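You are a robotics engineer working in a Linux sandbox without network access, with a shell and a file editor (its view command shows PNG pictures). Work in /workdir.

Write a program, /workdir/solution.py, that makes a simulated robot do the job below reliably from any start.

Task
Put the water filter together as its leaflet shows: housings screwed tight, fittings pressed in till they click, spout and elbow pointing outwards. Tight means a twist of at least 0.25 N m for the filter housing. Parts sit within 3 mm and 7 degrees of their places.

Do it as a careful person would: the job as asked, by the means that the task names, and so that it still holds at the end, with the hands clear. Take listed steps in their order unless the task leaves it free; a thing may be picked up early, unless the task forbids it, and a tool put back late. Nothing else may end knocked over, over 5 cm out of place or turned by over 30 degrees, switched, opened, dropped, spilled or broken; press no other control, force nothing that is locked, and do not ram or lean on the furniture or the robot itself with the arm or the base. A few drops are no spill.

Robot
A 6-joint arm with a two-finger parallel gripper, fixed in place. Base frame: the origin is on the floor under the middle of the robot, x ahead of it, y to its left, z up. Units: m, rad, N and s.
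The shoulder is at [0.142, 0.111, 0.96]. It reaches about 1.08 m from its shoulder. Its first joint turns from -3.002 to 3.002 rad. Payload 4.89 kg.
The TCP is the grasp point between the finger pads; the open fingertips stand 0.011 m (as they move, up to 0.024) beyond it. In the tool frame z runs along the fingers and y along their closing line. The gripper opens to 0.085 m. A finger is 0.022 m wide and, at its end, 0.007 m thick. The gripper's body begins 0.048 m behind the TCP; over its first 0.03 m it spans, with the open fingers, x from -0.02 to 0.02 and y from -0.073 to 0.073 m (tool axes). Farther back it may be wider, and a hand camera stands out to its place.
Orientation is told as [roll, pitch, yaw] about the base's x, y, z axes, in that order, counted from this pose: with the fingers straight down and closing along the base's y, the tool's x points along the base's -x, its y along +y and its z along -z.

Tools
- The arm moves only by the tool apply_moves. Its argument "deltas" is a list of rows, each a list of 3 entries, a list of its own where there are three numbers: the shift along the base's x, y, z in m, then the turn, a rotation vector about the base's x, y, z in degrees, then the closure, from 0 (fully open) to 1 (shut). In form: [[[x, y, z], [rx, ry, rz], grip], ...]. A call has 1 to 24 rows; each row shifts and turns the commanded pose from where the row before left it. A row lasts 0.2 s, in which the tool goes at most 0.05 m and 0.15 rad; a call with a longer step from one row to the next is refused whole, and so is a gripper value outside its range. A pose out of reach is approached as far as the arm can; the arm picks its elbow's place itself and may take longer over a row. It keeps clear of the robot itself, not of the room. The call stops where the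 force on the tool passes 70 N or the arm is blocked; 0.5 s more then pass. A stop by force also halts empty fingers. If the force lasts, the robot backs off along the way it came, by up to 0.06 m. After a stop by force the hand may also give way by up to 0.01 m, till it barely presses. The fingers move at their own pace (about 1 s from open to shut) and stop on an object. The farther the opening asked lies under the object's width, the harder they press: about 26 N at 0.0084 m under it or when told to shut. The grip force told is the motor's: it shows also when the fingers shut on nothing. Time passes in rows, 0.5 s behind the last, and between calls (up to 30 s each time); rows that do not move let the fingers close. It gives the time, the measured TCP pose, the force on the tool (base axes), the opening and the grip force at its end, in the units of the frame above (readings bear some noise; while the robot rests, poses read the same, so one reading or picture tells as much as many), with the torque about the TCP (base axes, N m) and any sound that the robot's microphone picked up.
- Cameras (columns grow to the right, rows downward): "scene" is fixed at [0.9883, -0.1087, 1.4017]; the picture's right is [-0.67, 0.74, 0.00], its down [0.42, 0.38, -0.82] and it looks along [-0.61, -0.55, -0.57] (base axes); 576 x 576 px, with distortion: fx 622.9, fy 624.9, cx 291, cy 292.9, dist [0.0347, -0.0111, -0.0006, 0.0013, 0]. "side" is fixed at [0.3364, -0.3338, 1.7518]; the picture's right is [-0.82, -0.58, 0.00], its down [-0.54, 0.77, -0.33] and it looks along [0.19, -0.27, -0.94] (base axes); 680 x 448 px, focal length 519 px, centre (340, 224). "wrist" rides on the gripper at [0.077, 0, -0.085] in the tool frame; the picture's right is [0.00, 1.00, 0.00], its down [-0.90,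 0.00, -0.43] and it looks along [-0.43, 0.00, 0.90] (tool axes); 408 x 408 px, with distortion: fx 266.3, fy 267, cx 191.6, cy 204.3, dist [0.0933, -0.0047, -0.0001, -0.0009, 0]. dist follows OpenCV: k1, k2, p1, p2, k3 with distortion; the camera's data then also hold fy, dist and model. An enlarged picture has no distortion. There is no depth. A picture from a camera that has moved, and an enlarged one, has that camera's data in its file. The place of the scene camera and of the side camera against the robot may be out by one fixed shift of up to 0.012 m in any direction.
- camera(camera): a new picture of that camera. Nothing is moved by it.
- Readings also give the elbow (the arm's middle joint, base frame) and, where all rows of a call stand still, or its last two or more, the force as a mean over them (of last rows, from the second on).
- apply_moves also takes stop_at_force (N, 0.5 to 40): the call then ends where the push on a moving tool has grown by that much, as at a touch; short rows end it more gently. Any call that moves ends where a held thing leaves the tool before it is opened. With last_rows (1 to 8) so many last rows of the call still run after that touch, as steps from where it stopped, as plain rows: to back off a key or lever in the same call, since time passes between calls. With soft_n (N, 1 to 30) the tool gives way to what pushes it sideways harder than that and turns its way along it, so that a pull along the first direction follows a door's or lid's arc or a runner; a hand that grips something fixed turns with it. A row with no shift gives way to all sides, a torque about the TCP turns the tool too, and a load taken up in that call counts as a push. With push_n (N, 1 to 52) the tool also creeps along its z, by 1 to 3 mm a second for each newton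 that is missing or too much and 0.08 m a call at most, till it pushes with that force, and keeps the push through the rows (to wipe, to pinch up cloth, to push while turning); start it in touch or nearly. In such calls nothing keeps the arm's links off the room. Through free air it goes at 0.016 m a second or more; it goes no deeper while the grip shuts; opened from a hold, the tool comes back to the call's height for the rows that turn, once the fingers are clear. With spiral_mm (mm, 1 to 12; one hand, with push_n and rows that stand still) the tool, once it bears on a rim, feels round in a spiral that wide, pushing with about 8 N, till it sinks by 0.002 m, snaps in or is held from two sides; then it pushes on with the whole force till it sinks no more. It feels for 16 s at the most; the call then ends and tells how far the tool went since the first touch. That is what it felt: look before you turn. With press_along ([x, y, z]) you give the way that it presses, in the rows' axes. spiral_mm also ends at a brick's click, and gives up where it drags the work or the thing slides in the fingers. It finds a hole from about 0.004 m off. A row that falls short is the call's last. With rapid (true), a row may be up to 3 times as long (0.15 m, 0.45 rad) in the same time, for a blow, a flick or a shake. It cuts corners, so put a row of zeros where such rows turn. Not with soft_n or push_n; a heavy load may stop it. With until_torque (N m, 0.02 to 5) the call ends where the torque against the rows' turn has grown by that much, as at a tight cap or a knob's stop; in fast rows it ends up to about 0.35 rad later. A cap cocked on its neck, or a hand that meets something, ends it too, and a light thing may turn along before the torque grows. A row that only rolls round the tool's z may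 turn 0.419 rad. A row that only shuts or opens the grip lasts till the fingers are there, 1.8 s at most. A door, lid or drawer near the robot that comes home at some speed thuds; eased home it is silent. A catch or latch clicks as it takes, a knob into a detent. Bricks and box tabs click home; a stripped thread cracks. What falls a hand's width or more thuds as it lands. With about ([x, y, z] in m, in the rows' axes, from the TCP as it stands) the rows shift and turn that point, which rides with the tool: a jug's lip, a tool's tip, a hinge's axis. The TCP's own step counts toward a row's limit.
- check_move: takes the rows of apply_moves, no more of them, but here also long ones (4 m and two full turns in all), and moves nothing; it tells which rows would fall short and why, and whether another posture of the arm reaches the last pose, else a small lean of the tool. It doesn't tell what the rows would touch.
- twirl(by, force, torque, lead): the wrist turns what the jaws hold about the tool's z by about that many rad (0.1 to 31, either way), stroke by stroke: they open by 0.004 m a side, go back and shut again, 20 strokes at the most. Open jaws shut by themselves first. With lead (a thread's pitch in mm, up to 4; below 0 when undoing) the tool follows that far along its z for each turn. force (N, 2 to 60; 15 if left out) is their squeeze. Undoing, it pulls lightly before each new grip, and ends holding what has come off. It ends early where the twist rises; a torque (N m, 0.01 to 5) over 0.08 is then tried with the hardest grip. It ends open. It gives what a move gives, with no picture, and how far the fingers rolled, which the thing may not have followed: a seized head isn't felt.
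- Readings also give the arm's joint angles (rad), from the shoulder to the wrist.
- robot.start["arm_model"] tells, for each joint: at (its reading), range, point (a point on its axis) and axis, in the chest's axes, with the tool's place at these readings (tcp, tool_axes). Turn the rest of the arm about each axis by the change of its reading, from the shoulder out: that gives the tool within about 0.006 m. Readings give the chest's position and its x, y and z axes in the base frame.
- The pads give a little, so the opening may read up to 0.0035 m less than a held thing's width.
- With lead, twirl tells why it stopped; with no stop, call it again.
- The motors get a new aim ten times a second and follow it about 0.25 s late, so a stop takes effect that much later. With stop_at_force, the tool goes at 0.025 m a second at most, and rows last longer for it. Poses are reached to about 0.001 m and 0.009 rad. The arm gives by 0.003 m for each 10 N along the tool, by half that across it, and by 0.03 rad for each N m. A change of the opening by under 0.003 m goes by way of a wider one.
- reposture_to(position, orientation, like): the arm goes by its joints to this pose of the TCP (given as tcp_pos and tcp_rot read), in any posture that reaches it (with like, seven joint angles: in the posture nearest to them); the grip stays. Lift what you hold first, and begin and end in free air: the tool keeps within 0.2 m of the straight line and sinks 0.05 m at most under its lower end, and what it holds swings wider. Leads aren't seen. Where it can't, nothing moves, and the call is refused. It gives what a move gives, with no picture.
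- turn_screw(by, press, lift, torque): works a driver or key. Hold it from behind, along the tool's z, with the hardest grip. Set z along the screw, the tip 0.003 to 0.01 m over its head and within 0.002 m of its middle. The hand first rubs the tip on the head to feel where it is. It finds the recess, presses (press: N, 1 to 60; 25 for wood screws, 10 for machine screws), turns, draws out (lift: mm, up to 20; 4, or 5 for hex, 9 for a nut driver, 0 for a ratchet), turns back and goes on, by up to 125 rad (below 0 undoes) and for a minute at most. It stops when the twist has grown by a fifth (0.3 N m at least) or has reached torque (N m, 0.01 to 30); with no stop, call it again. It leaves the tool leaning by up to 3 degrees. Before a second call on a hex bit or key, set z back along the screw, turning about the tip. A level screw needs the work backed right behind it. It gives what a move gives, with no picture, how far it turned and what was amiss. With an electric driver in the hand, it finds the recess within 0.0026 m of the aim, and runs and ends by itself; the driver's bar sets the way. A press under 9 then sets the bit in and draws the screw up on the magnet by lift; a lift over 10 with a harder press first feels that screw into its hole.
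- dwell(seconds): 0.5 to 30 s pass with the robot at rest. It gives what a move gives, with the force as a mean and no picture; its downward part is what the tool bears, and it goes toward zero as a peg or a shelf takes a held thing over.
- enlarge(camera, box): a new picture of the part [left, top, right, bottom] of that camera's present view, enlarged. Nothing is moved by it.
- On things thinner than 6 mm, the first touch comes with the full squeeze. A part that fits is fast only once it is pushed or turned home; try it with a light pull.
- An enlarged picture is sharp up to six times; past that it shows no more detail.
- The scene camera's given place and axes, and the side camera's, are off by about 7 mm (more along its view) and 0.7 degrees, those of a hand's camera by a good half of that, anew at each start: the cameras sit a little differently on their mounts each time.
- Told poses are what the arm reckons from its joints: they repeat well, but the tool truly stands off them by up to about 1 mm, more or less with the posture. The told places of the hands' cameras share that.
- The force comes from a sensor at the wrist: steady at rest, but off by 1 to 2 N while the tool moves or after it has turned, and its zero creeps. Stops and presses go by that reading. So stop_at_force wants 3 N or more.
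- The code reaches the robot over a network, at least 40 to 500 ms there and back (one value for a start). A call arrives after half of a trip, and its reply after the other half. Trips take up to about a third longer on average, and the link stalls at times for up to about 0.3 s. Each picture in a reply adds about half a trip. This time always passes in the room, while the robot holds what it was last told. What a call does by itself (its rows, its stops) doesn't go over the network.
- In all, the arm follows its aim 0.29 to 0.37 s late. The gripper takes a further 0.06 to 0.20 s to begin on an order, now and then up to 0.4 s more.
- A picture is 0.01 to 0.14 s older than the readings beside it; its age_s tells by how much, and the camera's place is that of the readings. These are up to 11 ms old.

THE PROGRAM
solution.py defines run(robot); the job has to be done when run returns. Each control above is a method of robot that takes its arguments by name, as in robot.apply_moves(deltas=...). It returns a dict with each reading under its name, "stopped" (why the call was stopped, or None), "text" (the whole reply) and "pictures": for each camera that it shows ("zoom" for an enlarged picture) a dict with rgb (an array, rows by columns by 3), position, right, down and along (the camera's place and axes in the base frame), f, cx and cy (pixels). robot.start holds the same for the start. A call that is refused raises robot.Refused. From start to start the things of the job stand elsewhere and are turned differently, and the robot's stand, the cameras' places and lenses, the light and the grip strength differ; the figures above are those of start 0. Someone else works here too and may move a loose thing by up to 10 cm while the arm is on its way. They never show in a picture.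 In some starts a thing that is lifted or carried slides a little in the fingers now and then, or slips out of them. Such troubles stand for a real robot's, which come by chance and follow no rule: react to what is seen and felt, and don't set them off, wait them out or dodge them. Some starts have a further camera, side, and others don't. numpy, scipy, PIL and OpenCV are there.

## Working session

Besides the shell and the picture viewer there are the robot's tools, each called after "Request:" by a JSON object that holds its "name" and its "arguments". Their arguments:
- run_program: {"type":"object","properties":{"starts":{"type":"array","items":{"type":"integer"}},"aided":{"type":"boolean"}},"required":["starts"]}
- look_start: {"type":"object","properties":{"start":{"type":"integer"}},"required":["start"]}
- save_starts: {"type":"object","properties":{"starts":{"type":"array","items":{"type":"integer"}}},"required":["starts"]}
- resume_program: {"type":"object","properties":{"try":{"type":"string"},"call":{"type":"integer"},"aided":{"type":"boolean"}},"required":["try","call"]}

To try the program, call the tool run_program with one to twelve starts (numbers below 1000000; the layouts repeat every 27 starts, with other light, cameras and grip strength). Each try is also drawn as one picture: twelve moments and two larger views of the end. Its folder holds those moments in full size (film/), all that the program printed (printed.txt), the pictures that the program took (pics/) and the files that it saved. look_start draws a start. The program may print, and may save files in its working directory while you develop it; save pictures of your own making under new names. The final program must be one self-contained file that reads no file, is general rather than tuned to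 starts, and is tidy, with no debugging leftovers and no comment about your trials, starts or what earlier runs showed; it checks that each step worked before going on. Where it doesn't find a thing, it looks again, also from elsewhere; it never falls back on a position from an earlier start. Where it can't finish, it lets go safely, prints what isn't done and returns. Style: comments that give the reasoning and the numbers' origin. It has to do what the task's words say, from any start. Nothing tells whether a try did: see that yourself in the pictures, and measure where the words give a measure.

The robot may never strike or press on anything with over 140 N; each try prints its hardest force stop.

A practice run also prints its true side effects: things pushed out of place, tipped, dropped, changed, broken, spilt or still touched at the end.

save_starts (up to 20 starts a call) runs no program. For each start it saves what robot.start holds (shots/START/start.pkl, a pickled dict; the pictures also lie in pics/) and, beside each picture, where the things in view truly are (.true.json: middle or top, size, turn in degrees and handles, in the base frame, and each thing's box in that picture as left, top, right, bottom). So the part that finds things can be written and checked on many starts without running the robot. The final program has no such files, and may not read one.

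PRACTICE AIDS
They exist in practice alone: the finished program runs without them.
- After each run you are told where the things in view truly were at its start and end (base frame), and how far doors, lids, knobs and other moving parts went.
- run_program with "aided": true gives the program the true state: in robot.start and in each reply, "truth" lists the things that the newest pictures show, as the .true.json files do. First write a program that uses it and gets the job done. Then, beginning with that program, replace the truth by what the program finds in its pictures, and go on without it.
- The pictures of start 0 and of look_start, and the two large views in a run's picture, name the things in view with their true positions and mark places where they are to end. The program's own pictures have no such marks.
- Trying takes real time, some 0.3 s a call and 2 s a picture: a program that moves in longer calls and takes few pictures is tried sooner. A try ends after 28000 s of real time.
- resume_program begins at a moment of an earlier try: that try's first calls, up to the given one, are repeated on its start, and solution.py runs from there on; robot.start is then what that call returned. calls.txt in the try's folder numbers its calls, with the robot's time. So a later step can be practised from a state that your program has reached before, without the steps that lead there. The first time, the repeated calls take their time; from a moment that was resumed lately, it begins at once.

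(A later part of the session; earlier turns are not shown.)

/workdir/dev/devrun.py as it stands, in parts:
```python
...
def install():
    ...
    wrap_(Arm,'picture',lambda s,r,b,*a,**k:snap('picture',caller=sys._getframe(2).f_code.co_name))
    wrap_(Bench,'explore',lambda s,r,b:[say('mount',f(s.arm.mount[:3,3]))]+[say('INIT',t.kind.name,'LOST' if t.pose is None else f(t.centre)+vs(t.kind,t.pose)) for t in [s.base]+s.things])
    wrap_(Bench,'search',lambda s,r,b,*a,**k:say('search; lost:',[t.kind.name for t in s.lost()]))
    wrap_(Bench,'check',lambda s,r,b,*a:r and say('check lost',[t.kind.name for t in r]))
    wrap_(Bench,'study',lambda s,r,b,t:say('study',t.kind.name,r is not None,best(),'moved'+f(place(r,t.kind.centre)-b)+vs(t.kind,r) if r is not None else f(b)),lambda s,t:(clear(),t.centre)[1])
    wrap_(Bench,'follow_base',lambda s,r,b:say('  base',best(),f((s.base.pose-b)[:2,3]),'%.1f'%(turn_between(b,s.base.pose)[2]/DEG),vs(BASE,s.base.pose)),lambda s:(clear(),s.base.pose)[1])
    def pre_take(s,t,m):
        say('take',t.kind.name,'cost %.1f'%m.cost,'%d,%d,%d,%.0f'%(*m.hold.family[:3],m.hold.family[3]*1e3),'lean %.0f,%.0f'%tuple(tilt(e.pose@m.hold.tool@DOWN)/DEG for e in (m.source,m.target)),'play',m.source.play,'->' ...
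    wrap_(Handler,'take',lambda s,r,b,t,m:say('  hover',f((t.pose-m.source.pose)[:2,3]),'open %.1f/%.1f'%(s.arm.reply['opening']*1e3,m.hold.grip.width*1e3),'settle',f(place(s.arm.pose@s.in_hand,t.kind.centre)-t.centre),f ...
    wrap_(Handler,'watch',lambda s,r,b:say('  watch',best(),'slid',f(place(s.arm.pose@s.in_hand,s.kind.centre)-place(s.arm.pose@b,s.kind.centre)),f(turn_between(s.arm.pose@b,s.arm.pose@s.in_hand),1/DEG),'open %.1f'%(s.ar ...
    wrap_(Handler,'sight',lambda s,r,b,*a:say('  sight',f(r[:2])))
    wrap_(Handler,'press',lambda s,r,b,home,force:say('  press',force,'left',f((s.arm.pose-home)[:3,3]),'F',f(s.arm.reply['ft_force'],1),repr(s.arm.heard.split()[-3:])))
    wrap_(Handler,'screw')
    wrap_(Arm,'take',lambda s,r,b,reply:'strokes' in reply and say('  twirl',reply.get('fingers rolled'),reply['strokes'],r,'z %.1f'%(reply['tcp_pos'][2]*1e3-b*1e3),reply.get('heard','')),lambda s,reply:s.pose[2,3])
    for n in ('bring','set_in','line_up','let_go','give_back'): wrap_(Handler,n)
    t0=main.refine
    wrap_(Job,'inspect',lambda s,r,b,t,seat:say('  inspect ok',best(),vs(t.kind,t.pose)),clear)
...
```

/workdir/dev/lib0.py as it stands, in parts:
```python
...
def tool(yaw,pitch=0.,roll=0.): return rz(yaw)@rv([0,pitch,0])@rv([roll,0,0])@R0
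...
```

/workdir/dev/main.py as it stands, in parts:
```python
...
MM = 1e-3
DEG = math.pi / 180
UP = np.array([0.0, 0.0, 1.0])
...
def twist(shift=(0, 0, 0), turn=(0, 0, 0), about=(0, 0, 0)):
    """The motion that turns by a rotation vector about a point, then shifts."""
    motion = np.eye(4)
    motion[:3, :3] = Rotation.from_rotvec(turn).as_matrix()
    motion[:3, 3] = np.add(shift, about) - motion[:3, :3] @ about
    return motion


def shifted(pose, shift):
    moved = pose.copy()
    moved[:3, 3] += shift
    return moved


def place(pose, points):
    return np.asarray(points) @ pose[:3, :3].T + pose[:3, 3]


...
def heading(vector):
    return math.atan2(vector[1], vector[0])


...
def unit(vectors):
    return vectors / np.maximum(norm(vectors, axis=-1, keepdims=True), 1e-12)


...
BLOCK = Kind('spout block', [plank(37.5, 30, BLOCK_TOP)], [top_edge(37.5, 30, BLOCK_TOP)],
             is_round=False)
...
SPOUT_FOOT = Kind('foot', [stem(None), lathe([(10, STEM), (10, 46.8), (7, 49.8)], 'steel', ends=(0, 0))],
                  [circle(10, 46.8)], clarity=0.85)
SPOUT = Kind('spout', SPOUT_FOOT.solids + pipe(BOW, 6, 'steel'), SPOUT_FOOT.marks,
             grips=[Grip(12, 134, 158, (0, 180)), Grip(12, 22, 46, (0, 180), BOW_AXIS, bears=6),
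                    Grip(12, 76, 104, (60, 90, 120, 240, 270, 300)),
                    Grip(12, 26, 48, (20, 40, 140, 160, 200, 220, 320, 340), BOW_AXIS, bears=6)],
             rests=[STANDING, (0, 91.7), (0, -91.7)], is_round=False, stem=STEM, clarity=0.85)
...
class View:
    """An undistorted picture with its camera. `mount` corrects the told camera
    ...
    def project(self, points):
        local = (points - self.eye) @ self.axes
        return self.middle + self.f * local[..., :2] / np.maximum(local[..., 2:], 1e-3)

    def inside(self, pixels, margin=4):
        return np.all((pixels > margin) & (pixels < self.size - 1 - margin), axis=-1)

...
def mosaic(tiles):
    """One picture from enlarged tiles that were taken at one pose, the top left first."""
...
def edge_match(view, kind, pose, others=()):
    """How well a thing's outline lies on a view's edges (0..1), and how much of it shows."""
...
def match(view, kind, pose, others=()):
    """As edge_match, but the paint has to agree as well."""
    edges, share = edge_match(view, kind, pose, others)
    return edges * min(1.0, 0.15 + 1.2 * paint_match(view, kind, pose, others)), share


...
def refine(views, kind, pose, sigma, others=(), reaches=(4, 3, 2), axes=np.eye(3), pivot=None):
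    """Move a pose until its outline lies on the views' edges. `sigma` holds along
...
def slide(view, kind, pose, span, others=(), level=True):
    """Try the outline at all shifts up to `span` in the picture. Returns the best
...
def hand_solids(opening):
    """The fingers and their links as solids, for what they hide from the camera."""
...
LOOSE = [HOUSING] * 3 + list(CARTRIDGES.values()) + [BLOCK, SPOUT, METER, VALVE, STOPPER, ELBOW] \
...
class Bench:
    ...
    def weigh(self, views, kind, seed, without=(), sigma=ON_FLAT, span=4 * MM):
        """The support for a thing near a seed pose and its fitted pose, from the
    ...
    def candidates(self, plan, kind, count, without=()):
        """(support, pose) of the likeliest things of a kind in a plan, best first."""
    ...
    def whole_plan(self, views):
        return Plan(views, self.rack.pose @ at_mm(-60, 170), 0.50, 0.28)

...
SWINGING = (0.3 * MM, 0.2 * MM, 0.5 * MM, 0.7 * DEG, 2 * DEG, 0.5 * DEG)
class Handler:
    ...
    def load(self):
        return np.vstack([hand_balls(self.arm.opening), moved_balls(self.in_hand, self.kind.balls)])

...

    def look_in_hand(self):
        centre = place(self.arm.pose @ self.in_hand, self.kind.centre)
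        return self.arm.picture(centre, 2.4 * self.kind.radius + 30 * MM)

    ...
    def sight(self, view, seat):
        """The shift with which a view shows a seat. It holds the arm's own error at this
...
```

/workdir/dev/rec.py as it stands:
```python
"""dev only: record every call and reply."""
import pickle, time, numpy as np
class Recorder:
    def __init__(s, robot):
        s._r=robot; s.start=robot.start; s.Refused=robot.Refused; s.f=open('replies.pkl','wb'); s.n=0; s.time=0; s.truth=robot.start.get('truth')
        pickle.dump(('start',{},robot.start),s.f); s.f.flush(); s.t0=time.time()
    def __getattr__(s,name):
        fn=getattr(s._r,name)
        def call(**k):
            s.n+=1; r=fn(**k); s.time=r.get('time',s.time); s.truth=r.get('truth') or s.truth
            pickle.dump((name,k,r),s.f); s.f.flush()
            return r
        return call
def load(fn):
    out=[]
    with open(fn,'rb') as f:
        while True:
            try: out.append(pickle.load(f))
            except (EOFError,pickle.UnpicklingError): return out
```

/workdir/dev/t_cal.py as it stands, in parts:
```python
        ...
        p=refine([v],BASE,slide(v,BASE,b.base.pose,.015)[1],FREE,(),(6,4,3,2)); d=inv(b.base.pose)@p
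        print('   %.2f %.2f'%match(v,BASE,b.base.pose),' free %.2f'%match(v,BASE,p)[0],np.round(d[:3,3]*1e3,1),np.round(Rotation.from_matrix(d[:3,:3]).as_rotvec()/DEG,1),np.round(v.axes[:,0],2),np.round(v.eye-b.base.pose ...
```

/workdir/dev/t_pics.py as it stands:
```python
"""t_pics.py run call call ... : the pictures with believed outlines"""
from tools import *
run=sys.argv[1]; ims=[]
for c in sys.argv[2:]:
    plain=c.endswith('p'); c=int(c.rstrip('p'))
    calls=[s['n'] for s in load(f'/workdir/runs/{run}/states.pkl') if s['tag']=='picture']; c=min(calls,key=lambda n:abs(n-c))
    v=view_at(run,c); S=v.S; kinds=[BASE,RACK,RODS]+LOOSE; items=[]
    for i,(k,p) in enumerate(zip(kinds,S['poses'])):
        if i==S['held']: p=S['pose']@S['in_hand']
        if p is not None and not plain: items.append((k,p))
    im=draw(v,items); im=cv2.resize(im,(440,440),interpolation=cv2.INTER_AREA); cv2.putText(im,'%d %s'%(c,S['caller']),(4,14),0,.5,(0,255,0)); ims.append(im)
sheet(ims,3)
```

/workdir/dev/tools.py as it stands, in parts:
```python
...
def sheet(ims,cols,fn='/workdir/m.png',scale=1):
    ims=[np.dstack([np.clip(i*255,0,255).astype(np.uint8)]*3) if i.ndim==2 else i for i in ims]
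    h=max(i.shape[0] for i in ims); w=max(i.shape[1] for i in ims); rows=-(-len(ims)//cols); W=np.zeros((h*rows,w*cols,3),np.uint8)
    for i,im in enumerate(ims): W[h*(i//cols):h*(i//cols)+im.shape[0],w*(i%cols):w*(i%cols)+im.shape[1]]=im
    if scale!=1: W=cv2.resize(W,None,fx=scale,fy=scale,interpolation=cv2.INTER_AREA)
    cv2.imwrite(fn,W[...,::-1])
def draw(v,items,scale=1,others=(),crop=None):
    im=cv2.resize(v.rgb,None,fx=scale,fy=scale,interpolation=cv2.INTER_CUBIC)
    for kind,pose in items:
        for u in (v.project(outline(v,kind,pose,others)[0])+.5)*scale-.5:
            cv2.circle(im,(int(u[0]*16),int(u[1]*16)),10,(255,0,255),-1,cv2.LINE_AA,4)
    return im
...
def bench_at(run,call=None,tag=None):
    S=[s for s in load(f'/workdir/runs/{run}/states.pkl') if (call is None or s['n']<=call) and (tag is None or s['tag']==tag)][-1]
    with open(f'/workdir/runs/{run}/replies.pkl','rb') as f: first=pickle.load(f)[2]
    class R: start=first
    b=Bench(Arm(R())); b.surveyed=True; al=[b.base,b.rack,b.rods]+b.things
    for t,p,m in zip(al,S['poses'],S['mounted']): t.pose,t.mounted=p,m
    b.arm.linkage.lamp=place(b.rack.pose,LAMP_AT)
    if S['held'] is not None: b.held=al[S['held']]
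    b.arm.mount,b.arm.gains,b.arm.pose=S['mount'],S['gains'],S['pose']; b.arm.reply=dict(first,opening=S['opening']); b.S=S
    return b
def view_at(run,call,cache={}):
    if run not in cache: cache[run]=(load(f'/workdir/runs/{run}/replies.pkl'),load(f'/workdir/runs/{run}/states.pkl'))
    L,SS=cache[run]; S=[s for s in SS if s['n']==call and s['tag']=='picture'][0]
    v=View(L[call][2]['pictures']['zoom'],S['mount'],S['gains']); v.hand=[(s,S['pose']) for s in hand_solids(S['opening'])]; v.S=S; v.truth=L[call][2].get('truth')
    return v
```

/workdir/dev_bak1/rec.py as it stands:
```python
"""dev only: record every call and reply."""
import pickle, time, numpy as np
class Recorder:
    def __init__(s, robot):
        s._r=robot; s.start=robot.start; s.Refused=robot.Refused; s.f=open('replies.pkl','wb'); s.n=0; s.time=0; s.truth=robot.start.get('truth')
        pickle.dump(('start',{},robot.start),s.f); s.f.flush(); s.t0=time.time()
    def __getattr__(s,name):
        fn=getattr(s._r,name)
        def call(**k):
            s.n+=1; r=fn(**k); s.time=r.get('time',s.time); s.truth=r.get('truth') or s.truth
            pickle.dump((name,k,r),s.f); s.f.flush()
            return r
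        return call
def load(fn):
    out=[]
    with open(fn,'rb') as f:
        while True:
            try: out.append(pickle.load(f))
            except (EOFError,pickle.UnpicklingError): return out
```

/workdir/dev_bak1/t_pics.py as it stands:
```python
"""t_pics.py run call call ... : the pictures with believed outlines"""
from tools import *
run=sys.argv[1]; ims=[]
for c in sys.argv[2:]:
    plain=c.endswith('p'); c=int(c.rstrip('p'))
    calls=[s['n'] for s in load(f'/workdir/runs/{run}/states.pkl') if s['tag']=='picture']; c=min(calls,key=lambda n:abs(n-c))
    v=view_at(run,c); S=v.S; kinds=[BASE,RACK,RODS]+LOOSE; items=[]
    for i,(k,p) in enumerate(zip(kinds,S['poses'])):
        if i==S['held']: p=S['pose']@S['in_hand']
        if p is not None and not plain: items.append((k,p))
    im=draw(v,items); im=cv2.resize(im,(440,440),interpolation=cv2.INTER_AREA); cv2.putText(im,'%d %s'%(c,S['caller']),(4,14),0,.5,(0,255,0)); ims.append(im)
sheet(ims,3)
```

View /workdir/m.png

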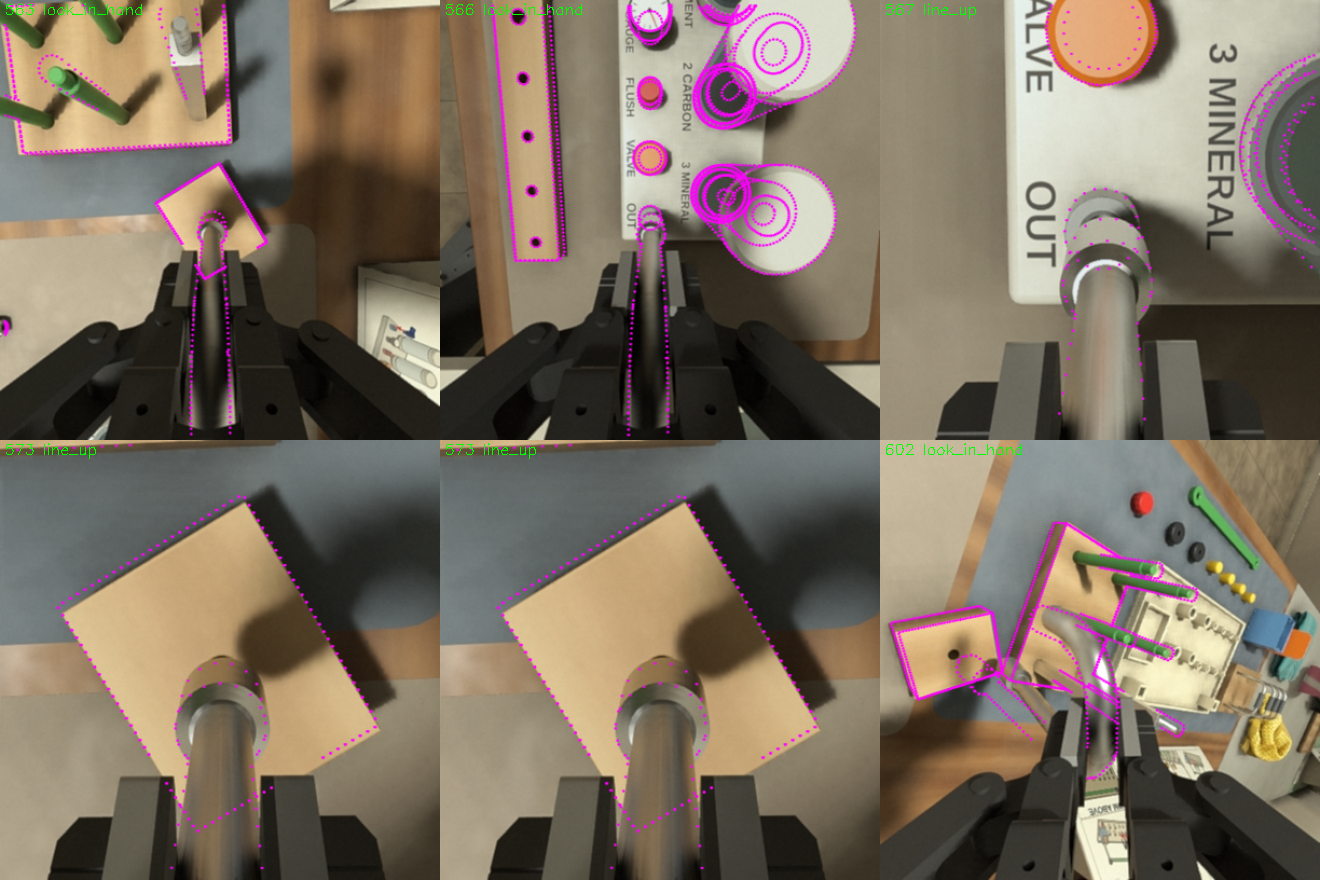

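```bash
cd /workdir/dev; export OMP_NUM_THREADS=1; cat > x.py <<'E'
from tools import *
L=load('/workdir/runs/026_start12/replies.pkl')
for n in list(range(563,578))+[604,605]:
    name,k,r=L[n]
    if name!='enlarge': print(n,name,len(k.get('deltas',[])),k.get('stop_at_force'),np.round(r['tcp_pos'],4),r['ft_force'],r['opening'],r['finger_force'],r.get('heard'),(r['stopped'] or '')[:70])
V=[view_at('026_start12',c) for c in (563,566,572)]
sheet([cv2.resize(v.rgb[v.rgb.shape[0]*35//100:v.rgb.shape[0]*70//100,v.rgb.shape[1]*30//100:v.rgb.shape[1]*65//100],(600,600),interpolation=cv2.INTER_CUBIC) for v in V],3)
print([v.rgb.shape for v in V],[v.f for v in V])
E
python x.py
```

```text
564 apply_moves 4 None [0.659  0.7077 0.9279] [-0.1, 0.2, -1.7] 0.0122 29.2 None 
565 apply_moves 23 None [0.5091 0.3339 0.9551] [0.4, 0.5, -0.9] 0.0122 28.7 None 
568 apply_moves 4 6 [0.5084 0.333  0.9503] [-0.4, -0.5, -1.2] 0.0122 28.7 None 
569 apply_moves 23 10 [0.5083 0.3334 0.9227] [-0.1, 0.6, 5.6] 0.0122 29.1 snap 
570 apply_moves 4 None [0.5078 0.3324 0.9397] [-0.4, 0.1, -0.8] 0.0122 28.7 pop 
571 apply_moves 23 None [0.6585 0.7073 0.9505] [0.4, -0.1, -0.5] 0.0122 28.9 None 
574 apply_moves 6 6 [0.6596 0.7057 0.9376] [-0.6, 1.0, -0.2] 0.0122 29.1 None 
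575 apply_moves 21 4.0 [0.6596 0.7059 0.9229] [-0.4, 0.4, 0.0] 0.0122 29.0 None stopped in row 13: the force on the tool changed by as much as was ask
576 apply_moves 1 None [0.6596 0.7059 0.9229] [0.3, 0.4, -0.1] 0.0239 0.1 None 
577 apply_moves 7 None [0.6598 0.7058 0.9921] [0.4, -0.4, -0.9] 0.0239 0.0 None 
604 apply_moves 6 6 [0.6343 0.6893 0.9678] [0.5, -0.4, -0.1] 0.0129 30.9 None 
605 apply_moves 22 6 [0.6346 0.6885 0.9534] [-0.2, -0.2, 0.3] 0.0129 30.8 None stopped in row 15: the force on the tool changed by as much as was ask
[(408, 408, 3), (408, 408, 3), (408, 408, 3)] [287.0, 285.7, 298.2]
```

View /workdir/m.png

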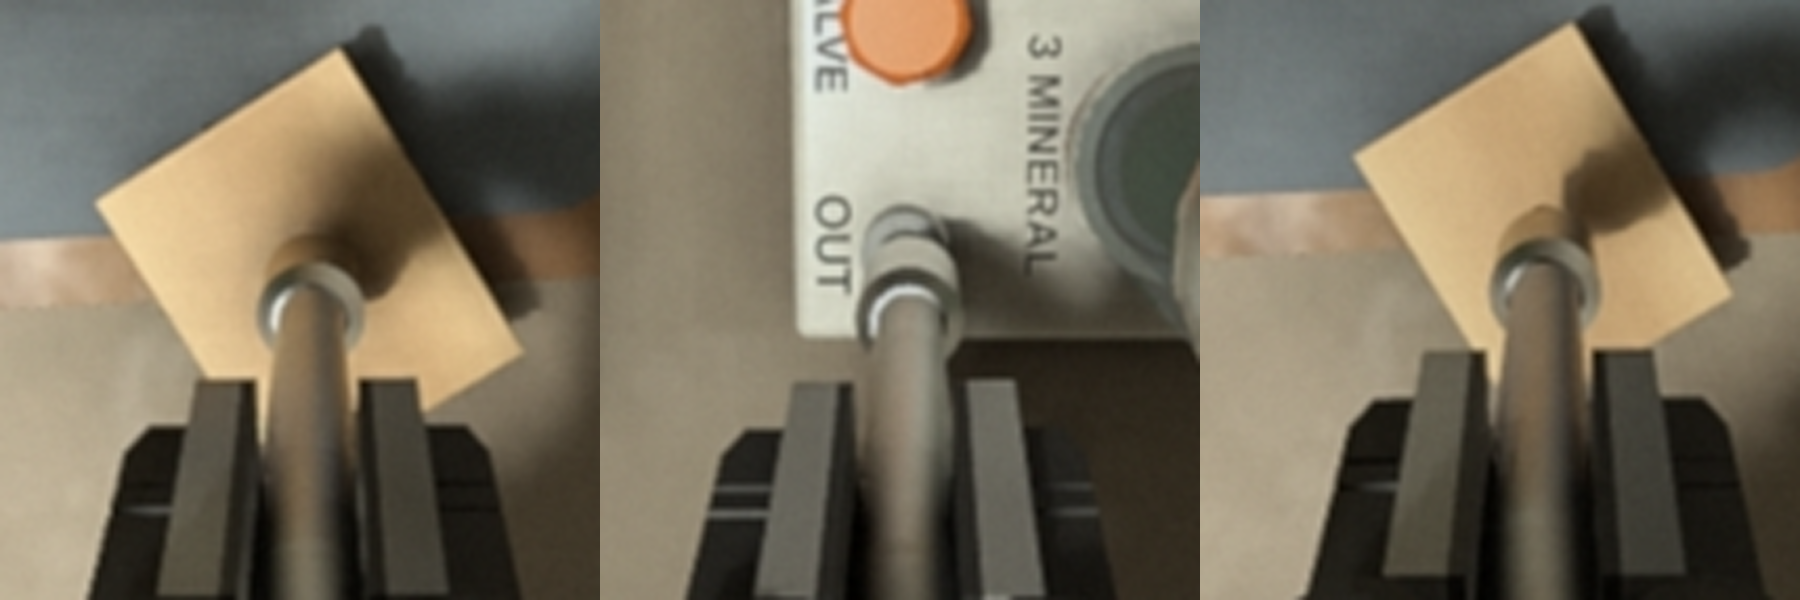

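```bash
cd /workdir/dev; export OMP_NUM_THREADS=1; for r in ../runs/02[456]_start*; do awk -v r=$(basename $r) '/ take /{s=($4=="spout"); if(s) h=$7} s&&/ watch /{split($0,a,"slid "); w=$5" "substr(a[2],1,18)} s&&/ press /{print r,$1,h,w,$3,$4,$5,$6,$7,$8,$NF; s=0} s&&/TROUBLE/{print r,$1,h,w,"TROUBLE"; s=0}' $r/log.txt; done
```

```text
024_start0 475 1,20,-75,0 0.92 [0.0 0.0 0.0] [-0. press 6 left [0.6 0.8 -0.6] []
024_start0 497 0,0,0,0 0.88 [0.0 0.0 0.0] [-0. press 10 left [1.5 0.1 -1.0] ['snap']
024_start11 129 1,20,-75,0 0.82 [0.0 0.0 0.0] [0.0 press 6 left [-0.3 0.2 -2.2] []
024_start11 155 0,180,-38,0 0.78 [0.0 0.0 0.0] [-0. press 6 left [0.1 -0.2 -1.7] []
024_start11 653 0,180,-38,0 0.88 [0.0 0.0 0.0] [0.0 press 10 left [0.2 0.1 -0.7] ['snap']
024_start2 546 1,180,53,0 0.72 [0.0 0.0 0.0] [-0. press 6 left [-0.0 -0.6 14.1] []
024_start2 583 0,180,-38,0 0.79 [0.0 0.0 0.0] [0.0 press 10 left [0.3 -0.9 -0.2] ['snap']
024_start4 124 0,160,-22,0 watch  TROUBLE
024_start4 158 0,0,22,0 0.75 [0.0 0.0 -0.0] [-0 press 6 left [0.8 0.5 11.0] []
024_start4 252 0,180,-38,0 0.64 [0.0 -0.0 0.0] [0. press 6 left [0.2 1.2 -3.1] []
024_start4 628 0,0,22,0 0.75 [0.2 -1.5 -1.1] [- press 10 left [0.5 0.7 13.5] []
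024_start7 506 0,0,0,0  TROUBLE
024_start7 554 2,270,75,0 0.58 [0.6 0.5 -0.5] [-0 press 6 left [-0.4 -0.3 10.7] []
024_start7 579 0,0,-22,0 0.78 [0.0 0.0 0.0] [-0. press 10 left [-1.3 0.3 -1.4] ['snap']
024_start8 453 0,0,0,0 0.91 [-0.2 0.9 -4.8] [0 TROUBLE in press it met nothing be
024_start8 498 0,20,0,-7 0.84 [0.7 -0.1 -1.5] [- press 10 left [0.9 0.7 -1.8] ['snap']
025_start1 450 1,200,60,0 0.74 [-1.7 -0.2 0.8] [- press 6 left [0.1 0.6 -1.0] []
025_start1 472 0,180,-38,0 0.88 [0.0 0.0 0.0] [0.0 press 10 left [0.6 0.9 -0.1] ['snap']
025_start10 542 1,180,53,0 0.76 [0.0 0.0 0.0] [0.0 press 6 left [-0.3 -0.6 14.5] []
025_start10 569 0,180,-38,0 0.84 [-0.0 0.0 0.0] [-0 press 10 left [0.5 -0.1 0.4] ['snap']
025_start13 486 0,180,-38,0 0.86 [0.1 0.5 -1.7] [0. press 10 left [0.3 -0.1 -1.3] ['snap']
025_start14 130 1,180,53,0 0.65 [0.0 0.0 0.0] [0.0 press 6 left [-0.9 -0.1 12.8] []
025_start15 500 1,200,60,0 0.78 [1.1 0.1 -2.9] [0. press 6 left [0.6 0.1 11.2] []
025_start15 540 0,180,-38,0 0.81 [0.0 0.0 0.0] [-0. press 10 left [0.4 1.7 0.2] ['snap']
025_start3 478 1,200,90,4 0.49 [-1.4 -0.2 -3.5] [ press 6 left [-0.6 0.7 11.9] []
025_start3 604 2,270,-75,0 0.50 [-0.1 -0.1 -1.7] [ press 6 left [-0.5 -0.0 -0.9] []
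025_start3 629 0,0,22,7 0.87 [-1.7 0.3 -0.9] [0 press 10 left [-0.0 0.9 16.3] []
025_start6 450 0,180,-38,0 0.84 [0.0 0.0 0.0] [0.0 press 10 left [-1.0 0.2 -0.8] ['snap']
026_start12 548 3,200,90,0 0.72 [0.0 0.0 0.0] [0.0 press 6 left [0.8 -0.1 -2.3] []
026_start12 569 0,0,15,0 0.79 [0.9 -1.0 -9.0] [- TROUBLE in press it met nothing be
026_start12 605 3,140,90,4 0.41 [-2.5 -0.8 -0.6] [ press 6 left [-0.2 0.2 3.0] []
026_start12 625 2,90,75,0 0.64 [0.0 -0.0 0.0] [0. press 6 left [-0.0 0.0 -0.4] []
026_start12 647 0,0,-8,0 0.90 [0.0 0.0 0.0] [-0. press 10 left [0.1 -0.7 -0.5] ['snap']
026_start14 130 1,180,53,0 0.69 [0.0 0.0 0.0] [-0. press 6 left [-0.8 0.3 -1.6] []
026_start16 474 0,180,-38,0 0.85 [0.0 0.0 0.0] [-0. press 10 left [0.3 0.9 -0.9] ['snap']
026_start27 551 1,180,53,0 0.64 [0.0 0.0 0.0] [-0. press 6 left [0.1 0.4 -1.0] []
026_start27 573 0,0,0,0 0.83 [0.0 0.0 0.0] [-0. press 10 left [0.8 0.3 -1.5] ['snap']
026_start29 459 1,180,53,0 0.80 [0.0 0.0 0.0] [0.0 press 6 left [-0.9 -0.1 -1.3] []
026_start29 481 0,180,-38,0 0.82 [0.0 0.0 0.0] [-0. press 10 left [-2.1 -0.3 -0.9] ['snap']
026_start31 128 0,180,-38,0 0.77 [0.0 0.0 -0.0] [0. press 6 left [-0.1 0.0 -2.0] []
026_start31 474 0,0,15,0 0.73 [0.0 0.0 0.0] [0.0 press 10 left [-0.2 -0.4 -0.4] ['snap']
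026_start34 484 0,0,0,0 0.79 [-0.6 0.0 -14.1] [ press 10 left [0.9 -0.3 -0.2] ['snap']
```

```bash
cd /workdir/dev; export OMP_NUM_THREADS=1; cat > t_foot.py <<'E'
from tools import *
import glob,os,tools
cases=[]
if os.path.exists('foot.pkl'): cases=pickle.load(open('foot.pkl','rb'))
else:
  for d in sorted(glob.glob('/workdir/runs/02[456]_start*')):
    run=os.path.basename(d); SS=[s for s in load(d+'/states.pkl') if s['tag']=='picture']; L=None
    for a,z,s in zip(SS,SS[1:],SS[2:]):
        if s['caller']=='line_up' and s['held']==3+LOOSE.index(SPOUT) and s['middle'][2]>.12 and a['caller']=='look_in_hand' and z['caller']=='look_in_hand':
            L=L or load(d+'/replies.pkl'); cases.append((run,z,s,L[s['n']][2]['pictures']['zoom']))
  pickle.dump(cases,open('foot.pkl','wb'))
for run,z,s,pic in cases:
    v=View(pic,s['mount'],s['gains']); tool=s['pose']; v.hand=[(x,tool) for x in hand_solids(s['opening'])]
    middle=s['middle']; closing=tool[:3,1]; level=unit(np.cross(closing,UP)); axes=np.column_stack([level,closing,np.cross(level,closing)]); out=[]
    for drop in (-6,-3,0,3,6,9,12,15):
        pose=shifted(tool@z['in_hand'],-drop*MM*UP)
        jump=(slide(v,SPOUT_FOOT,pose,12*MM,level=False)[1]-pose)[:3,3]; sight=unit(place(pose,SPOUT_FOOT.centre)-v.eye); jump=jump-sight*jump[2]/sight[2]
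        lever=pose[:3,:3]@(SPOUT_FOOT.centre-middle); seed=twist(turn=np.cross(lever,jump)/(lever@lever),about=place(pose,middle))@pose
        fit=refine([v],SPOUT,seed,SWINGING,(),(5,3,2),axes,middle); tube=[(x,fit) for x in SPOUT.solids[2:]]
        out.append((edge_match(v,SPOUT_FOOT,fit,tube)[0],edge_match(v,SPOUT,fit)[0]))
    o=np.array(out); print(run,s['n'],'f%d'%v.f,'foot',' '.join('%.2f'%x for x in o[:,0]),'->',(-6,-3,0,3,6,9,12,15)[o[:,0].argmax()],' all ->',(-6,-3,0,3,6,9,12,15)[o[:,1].argmax()],'%.2f %.2f'%(o[2,1],o[:,1].max()))
E
python t_foot.py
```

```text
024_start0 473 f999 foot 0.93 1.05 1.07 1.00 0.83 0.67 0.59 0.51 -> 0  all -> 0 0.99 0.99
024_start0 495 f881 foot 0.59 0.72 0.85 0.81 0.68 0.54 0.45 0.44 -> 0  all -> 0 0.87 0.87
024_start11 127 f981 foot 0.96 1.04 1.01 0.85 0.71 0.62 0.54 0.51 -> -3  all -> 0 1.00 1.00
024_start11 153 f624 foot 0.61 0.76 0.92 0.79 0.59 0.44 0.48 0.23 -> 0  all -> 0 0.75 0.75
024_start11 651 f624 foot 0.47 0.73 0.93 0.71 0.56 0.43 0.48 0.54 -> 0  all -> 0 0.82 0.82
024_start2 544 f796 foot 0.70 0.82 0.90 0.84 0.64 0.60 0.58 0.55 -> 0  all -> 0 0.94 0.94
024_start2 581 f638 foot 0.34 0.72 0.88 0.76 0.51 0.44 0.35 0.22 -> 0  all -> 0 0.78 0.78
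024_start4 156 f925 foot 0.63 0.70 0.70 0.65 0.59 0.49 0.45 0.43 -> -3  all -> -3 0.72 0.77
024_start4 250 f617 foot 0.71 0.79 0.77 0.55 0.44 0.37 0.28 0.47 -> -3  all -> -3 0.59 0.81
024_start4 626 f925 foot 0.71 0.82 0.91 0.91 0.80 0.70 0.58 0.57 -> 0  all -> 0 0.87 0.87
024_start7 577 f761 foot 0.51 0.60 0.74 0.67 0.56 0.50 0.50 0.33 -> 0  all -> 0 0.76 0.76
024_start8 451 f867 foot 0.53 0.79 0.94 0.98 0.83 0.62 0.49 0.45 -> 3  all -> 3 0.95 0.98
024_start8 496 f895 foot 0.63 0.86 0.99 0.96 0.72 0.53 0.44 0.49 -> 0  all -> 3 0.92 0.94
025_start1 448 f854 foot 0.71 0.85 0.94 0.81 0.64 0.54 0.73 0.67 -> 0  all -> 0 0.79 0.79
025_start1 470 f661 foot 0.53 0.68 0.92 0.84 0.54 0.45 0.40 0.34 -> 0  all -> 0 1.00 1.00
025_start10 540 f796 foot 0.70 0.80 0.89 0.82 0.64 0.58 0.61 0.64 -> 0  all -> 0 0.90 0.90
025_start10 567 f624 foot 0.41 0.63 0.87 0.92 0.60 0.57 0.54 0.70 -> 3  all -> 0 0.95 0.95
025_start13 484 f638 foot 0.45 0.65 0.82 0.81 0.52 0.47 0.42 0.48 -> 0  all -> 0 0.85 0.85
025_start14 128 f808 foot 0.79 0.88 0.91 0.74 0.55 0.58 0.67 0.65 -> 0  all -> 0 0.90 0.90
025_start15 498 f845 foot 0.64 0.81 0.93 0.84 0.71 0.68 0.62 0.56 -> 0  all -> -3 0.71 0.83
025_start15 538 f638 foot 0.43 0.66 0.85 0.92 0.55 0.43 0.42 0.46 -> 3  all -> 0 0.96 0.96
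025_start3 476 f1015 foot 0.67 0.72 0.65 0.59 0.50 0.42 0.44 0.42 -> -3  all -> -3 0.59 0.61
025_start3 627 f924 foot 0.75 0.79 0.79 0.71 0.59 0.54 0.51 0.43 -> -3  all -> 0 0.81 0.81
025_start6 448 f631 foot 0.49 0.81 0.94 0.69 0.45 0.54 0.45 0.42 -> 0  all -> -3 0.75 0.81
026_start12 546 f1033 foot 0.70 0.83 0.84 0.75 0.60 0.50 0.42 0.43 -> 0  all -> 0 0.92 0.92
026_start12 567 f956 foot 0.80 0.96 0.99 0.88 0.63 0.59 0.46 0.42 -> 0  all -> 0 0.89 0.89
026_start12 603 f949 foot 0.09 0.11 0.14 0.14 0.15 0.15 0.14 0.15 -> 15  all -> 6 0.11 0.13
026_start12 645 f866 foot 0.73 0.82 0.95 0.83 0.56 0.42 0.42 0.39 -> 0  all -> 0 0.96 0.96
026_start14 128 f808 foot 0.76 0.92 0.93 0.75 0.60 0.58 0.62 0.63 -> 0  all -> -3 0.83 0.88
026_start16 472 f631 foot 0.50 0.66 0.88 0.81 0.53 0.39 0.40 0.49 -> 0  all -> 0 0.95 0.95
026_start27 549 f796 foot 0.68 0.86 0.90 0.81 0.63 0.56 0.51 0.33 -> 0  all -> -3 0.83 0.87
026_start27 571 f881 foot 0.58 0.71 0.84 0.81 0.63 0.48 0.42 0.40 -> 0  all -> 0 0.82 0.82
026_start29 457 f820 foot 0.70 0.90 0.96 0.88 0.64 0.55 0.51 0.47 -> 0  all -> -3 0.89 0.91
026_start29 479 f653 foot 0.56 0.80 0.88 0.74 0.61 0.36 0.35 0.43 -> 0  all -> -3 0.79 0.80
026_start31 126 f646 foot 0.60 0.80 0.81 0.55 0.46 0.45 0.32 0.52 -> 0  all -> -3 0.73 0.91
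026_start31 472 f940 foot 0.73 0.93 1.01 0.93 0.76 0.62 0.51 0.50 -> 0  all -> 0 0.91 0.91
026_start34 482 f881 foot 0.42 0.49 0.50 0.62 0.72 0.89 0.93 0.81 -> 12  all -> 12 0.60 1.02
```

```bash
cd /workdir/dev; export OMP_NUM_THREADS=1; grep -E "spout" ../runs/026_start27/log.txt | cut -c1-150;  awk '$1>=450 && $1<=540' ../runs/026_start27/log.txt | cut -c1-150; python t_pics.py 026_start27 453 455 463 467 472 477
```

```text
  47   78 study spout True best 0.52 moved[-0.2 -1.5 0.1]
  62  102 INIT spout block [614.3 -821.6 755.0]
  62  102 INIT spout [645.6 -822.4 849.0]
 455 1023 study spout False best 0.40 [645.6 -822.4 849.0]
 455 1023 TROUBLE in advance the spout is not where it was
 471 1053 study spout False best 0.39 [580.0 -944.9 748.6]
 475 1062 study spout False best 0.32 [635.3 -944.8 748.6]
 479 1074 study spout False best 0.43 [593.5 -946.2 748.6]
 479 1074 search; lost: ['spout']
 510 1107 check lost ['spout block']
 515 1124 study spout block True best 0.84 moved[0.1 -0.1 -0.0]
 520 1142 study spout True best 0.87 moved[0.1 -0.1 -2.6]
 535 1172 study spout True best 0.88 moved[0.1 -0.1 -0.6]
 535 1172 take spout cost 1.7 1,180,53,0 lean 39,37 play 0.006 -> ('rack', '[104.0 0.0 6.8]')
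 557 1223 study spout True best 0.74 moved[-1.6 10.1 -4.3]
 557 1223 take spout cost 0.5 0,0,0,0 lean 7,0 play 0.015 -> ('filter base', '[110.0 -40.0 29.0]')
 577 1267 MOUNT spout True real 1336
 450 1010   sight [-0.2 -0.4]
 450 1010   inspect ok best 0.84 
 450 1010 MOUNT valve True real 1097
 455 1023 study spout False best 0.40 [645.6 -822.4 849.0]
 455 1023 TROUBLE in advance the spout is not where it was
 471 1053 study spout False best 0.39 [580.0 -944.9 748.6]
 475 1062 study spout False best 0.32 [635.3 -944.8 748.6]
 479 1074 study spout False best 0.43 [593.5 -946.2 748.6]
 479 1074 search; lost: ['spout']
 510 1107 check lost ['spout block']
 515 1124 study spout block True best 0.84 moved[0.1 -0.1 -0.0]
 520 1142 study spout True best 0.87 moved[0.1 -0.1 -2.6]
 520 1142 search; lost: []
 530 1158   base best 0.76 [0.0 0.0] 0.0 err[1.5 0.6 -0.0] tilt 0/0
 535 1172 study spout True best 0.88 moved[0.1 -0.1 -0.6]
 535 1172 take spout cost 1.7 1,180,53,0 lean 39,37 play 0.006 -> ('rack', '[104.0 0.0 6.8]')
```

View /workdir/m.png

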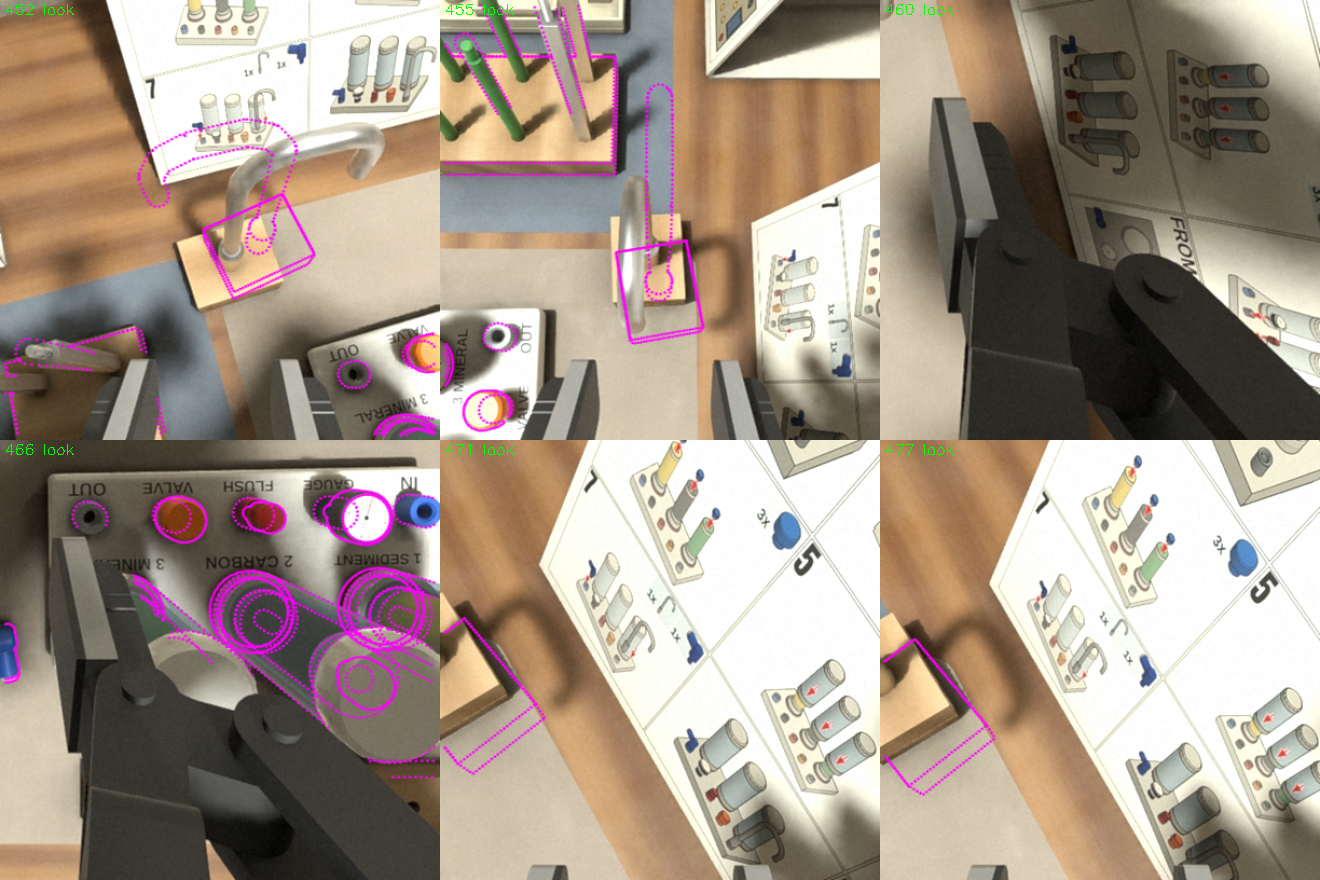

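```bash
cd /workdir/dev; export OMP_NUM_THREADS=1; cat >> tools.py <<'E'
def mosaics(run,lo,hi,S1=None):
    L=load(f'/workdir/runs/{run}/replies.pkl'); SS=load(f'/workdir/runs/{run}/states.pkl'); V=[]
    for S in SS:
        if S['tag']=='picture' and lo<=S['n']<=hi and all(L[S['n']-k][0]=='enlarge' for k in range(4)):
            C=S1 or S; v=View(mosaic([L[S['n']-k][2]['pictures']['zoom'] for k in (3,2,1,0)]),C['mount'],C['gains']); v.hand=[(s,S['pose']) for s in hand_solids(S['opening'])]; v.n=S['n']; V.append(v)
    return V
E
cat > x.py <<'E'
from tools import *
run='026_start27'; b=bench_at(run,47); V=mosaics(run,0,43,b.S); print([v.n for v in V])
for t in b.things[6:]: t.pose=None
plan=b.whole_plan(V)
for s,p in b.candidates(plan,BLOCK,4): print('%.2f'%s,np.round(p[:3,3],3),round(heading(p[:3,0])/DEG))
true=bench_at(run,535).block.pose; print(true[:3,3],heading(true[:3,0])/DEG,b.weigh(V,BLOCK,true)[0])
ims=[]
for v in V:
    u=v.project(true[:3,3])
    if v.inside(u):
        im=draw(v,[(BLOCK,true)]); x,y=np.clip(u.astype(int)-130,0,v.size-260); ims.append(im[y:y+260,x:x+260]); print(v.n,match(v,BLOCK,true),edge_match(v,BLOCK,true))
sheet(ims,5)
E
python x.py
```

```text
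[5, 11, 16, 21, 27, 32, 37, 42]
0.73 [ 0.614 -0.822  0.74 ] 10
0.21 [ 0.148 -0.877  0.74 ] 180
[ 0.64208816 -0.81200163  0.73999999] 3.1951011221612586 0.286471397465069
5 (np.float64(0.07141719088275027), np.float64(1.0)) (np.float64(0.07141719088275027), np.float64(1.0))
11 (np.float64(0.06104374195801473), np.float64(1.0)) (np.float64(0.06409781028351506), np.float64(1.0))
16 (np.float64(0.1261966140584128), np.float64(0.6322869955156951)) (np.float64(0.1261966140584128), np.float64(0.6322869955156951))
21 (np.float64(0.09011085947398595), np.float64(1.0)) (np.float64(0.09011085947398595), np.float64(1.0))
27 (np.float64(0.03936486427782987), np.float64(0.8666666666666667)) (np.float64(0.03936486427782987), np.float64(0.8666666666666667))
32 (0.0, 0.0) (0.0, 0.0)
42 (np.float64(0.06625039574707609), np.float64(1.0)) (np.float64(0.06625039574707609), np.float64(1.0))
```

View /workdir/m.png

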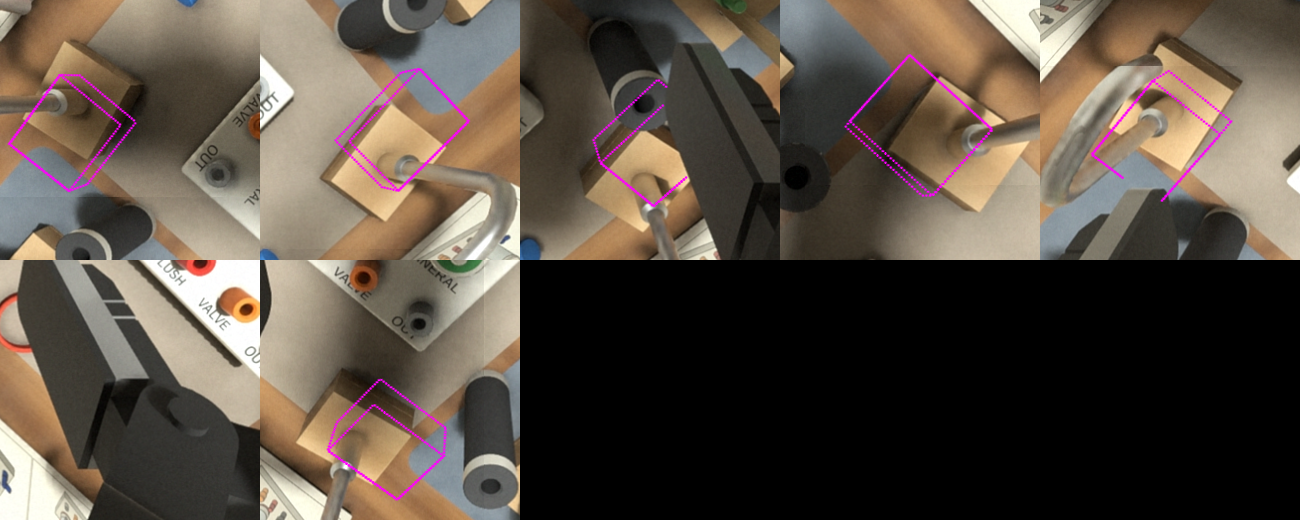

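```bash
cd /workdir/dev; export OMP_NUM_THREADS=1; cat > x.py <<'E'
from tools import *
run='026_start27'; b=bench_at(run,62); sp=b.things[7]
V=[view_at(run,c) for c in (45,47)]
ims=[draw(v,[(SPOUT,sp.pose),(BLOCK,b.block.pose)]) for v in V]
SS=[s for s in load(f'/workdir/runs/{run}/states.pkl') if s['tag']=='picture' and 62<s['n']<452]
new=bench_at(run,535).block.pose; last=None
for S in SS:
    v=view_at(run,S['n']); a,sa=edge_match(v,BLOCK,b.block.pose); c,sc=edge_match(v,BLOCK,new)
    if sa>.5 and sc>.5: print(S['n'],'%.1f/%.1f'%(a,c),end='  ')
sheet(ims,2)
E
python x.py
```

```text
Traceback (most recent call last):
  File "/workdir/dev/x.py", line 3, in <module>
    V=[view_at(run,c) for c in (45,47)]
       ~~~~~~~^^^^^^^
  File "/workdir/dev/tools.py", line 59, in view_at
    L,SS=cache[run]; S=[s for s in SS if s['n']==call and s['tag']=='picture'][0]
                       ~~~~~~~~~~~~~~~~~~~~~~~~~~~~~~~~~~~~~~~~~~~~~~~~~~~~~~~^^^
IndexError: list index out of range
```

View /workdir/m.png

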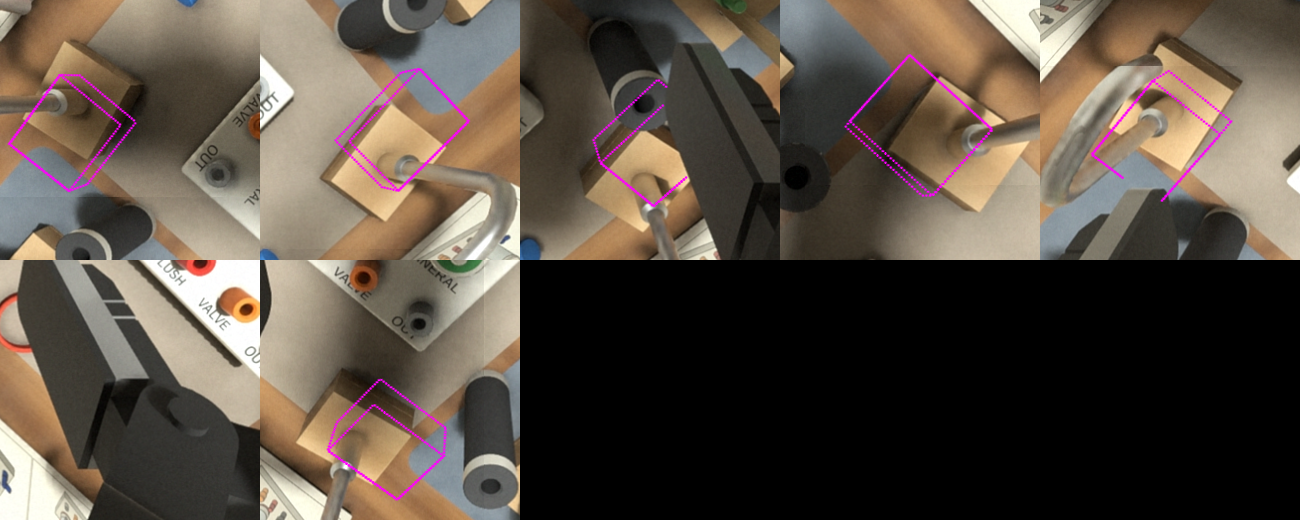

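```bash
cd /workdir/dev; export OMP_NUM_THREADS=1; sed -i 's/^V=\[view_at(run,c) for c in (45,47)\]/V=[view_at(run,S["n"]) for S in load(f"\/workdir\/runs\/{run}\/states.pkl") if S["tag"]=="picture" and 42<S["n"]<=47]/' x.py; python x.py
```

```text
154 0.7/0.1  157 0.6/0.0  173 0.7/0.0  189 0.3/0.1  196 0.6/0.0  249 0.6/0.1  258 0.1/0.2  264 0.1/0.1  270 0.1/0.1  276 0.1/0.6  324 0.0/0.0  329 0.1/0.2  356 0.0/0.0  361 0.1/0.0  
```

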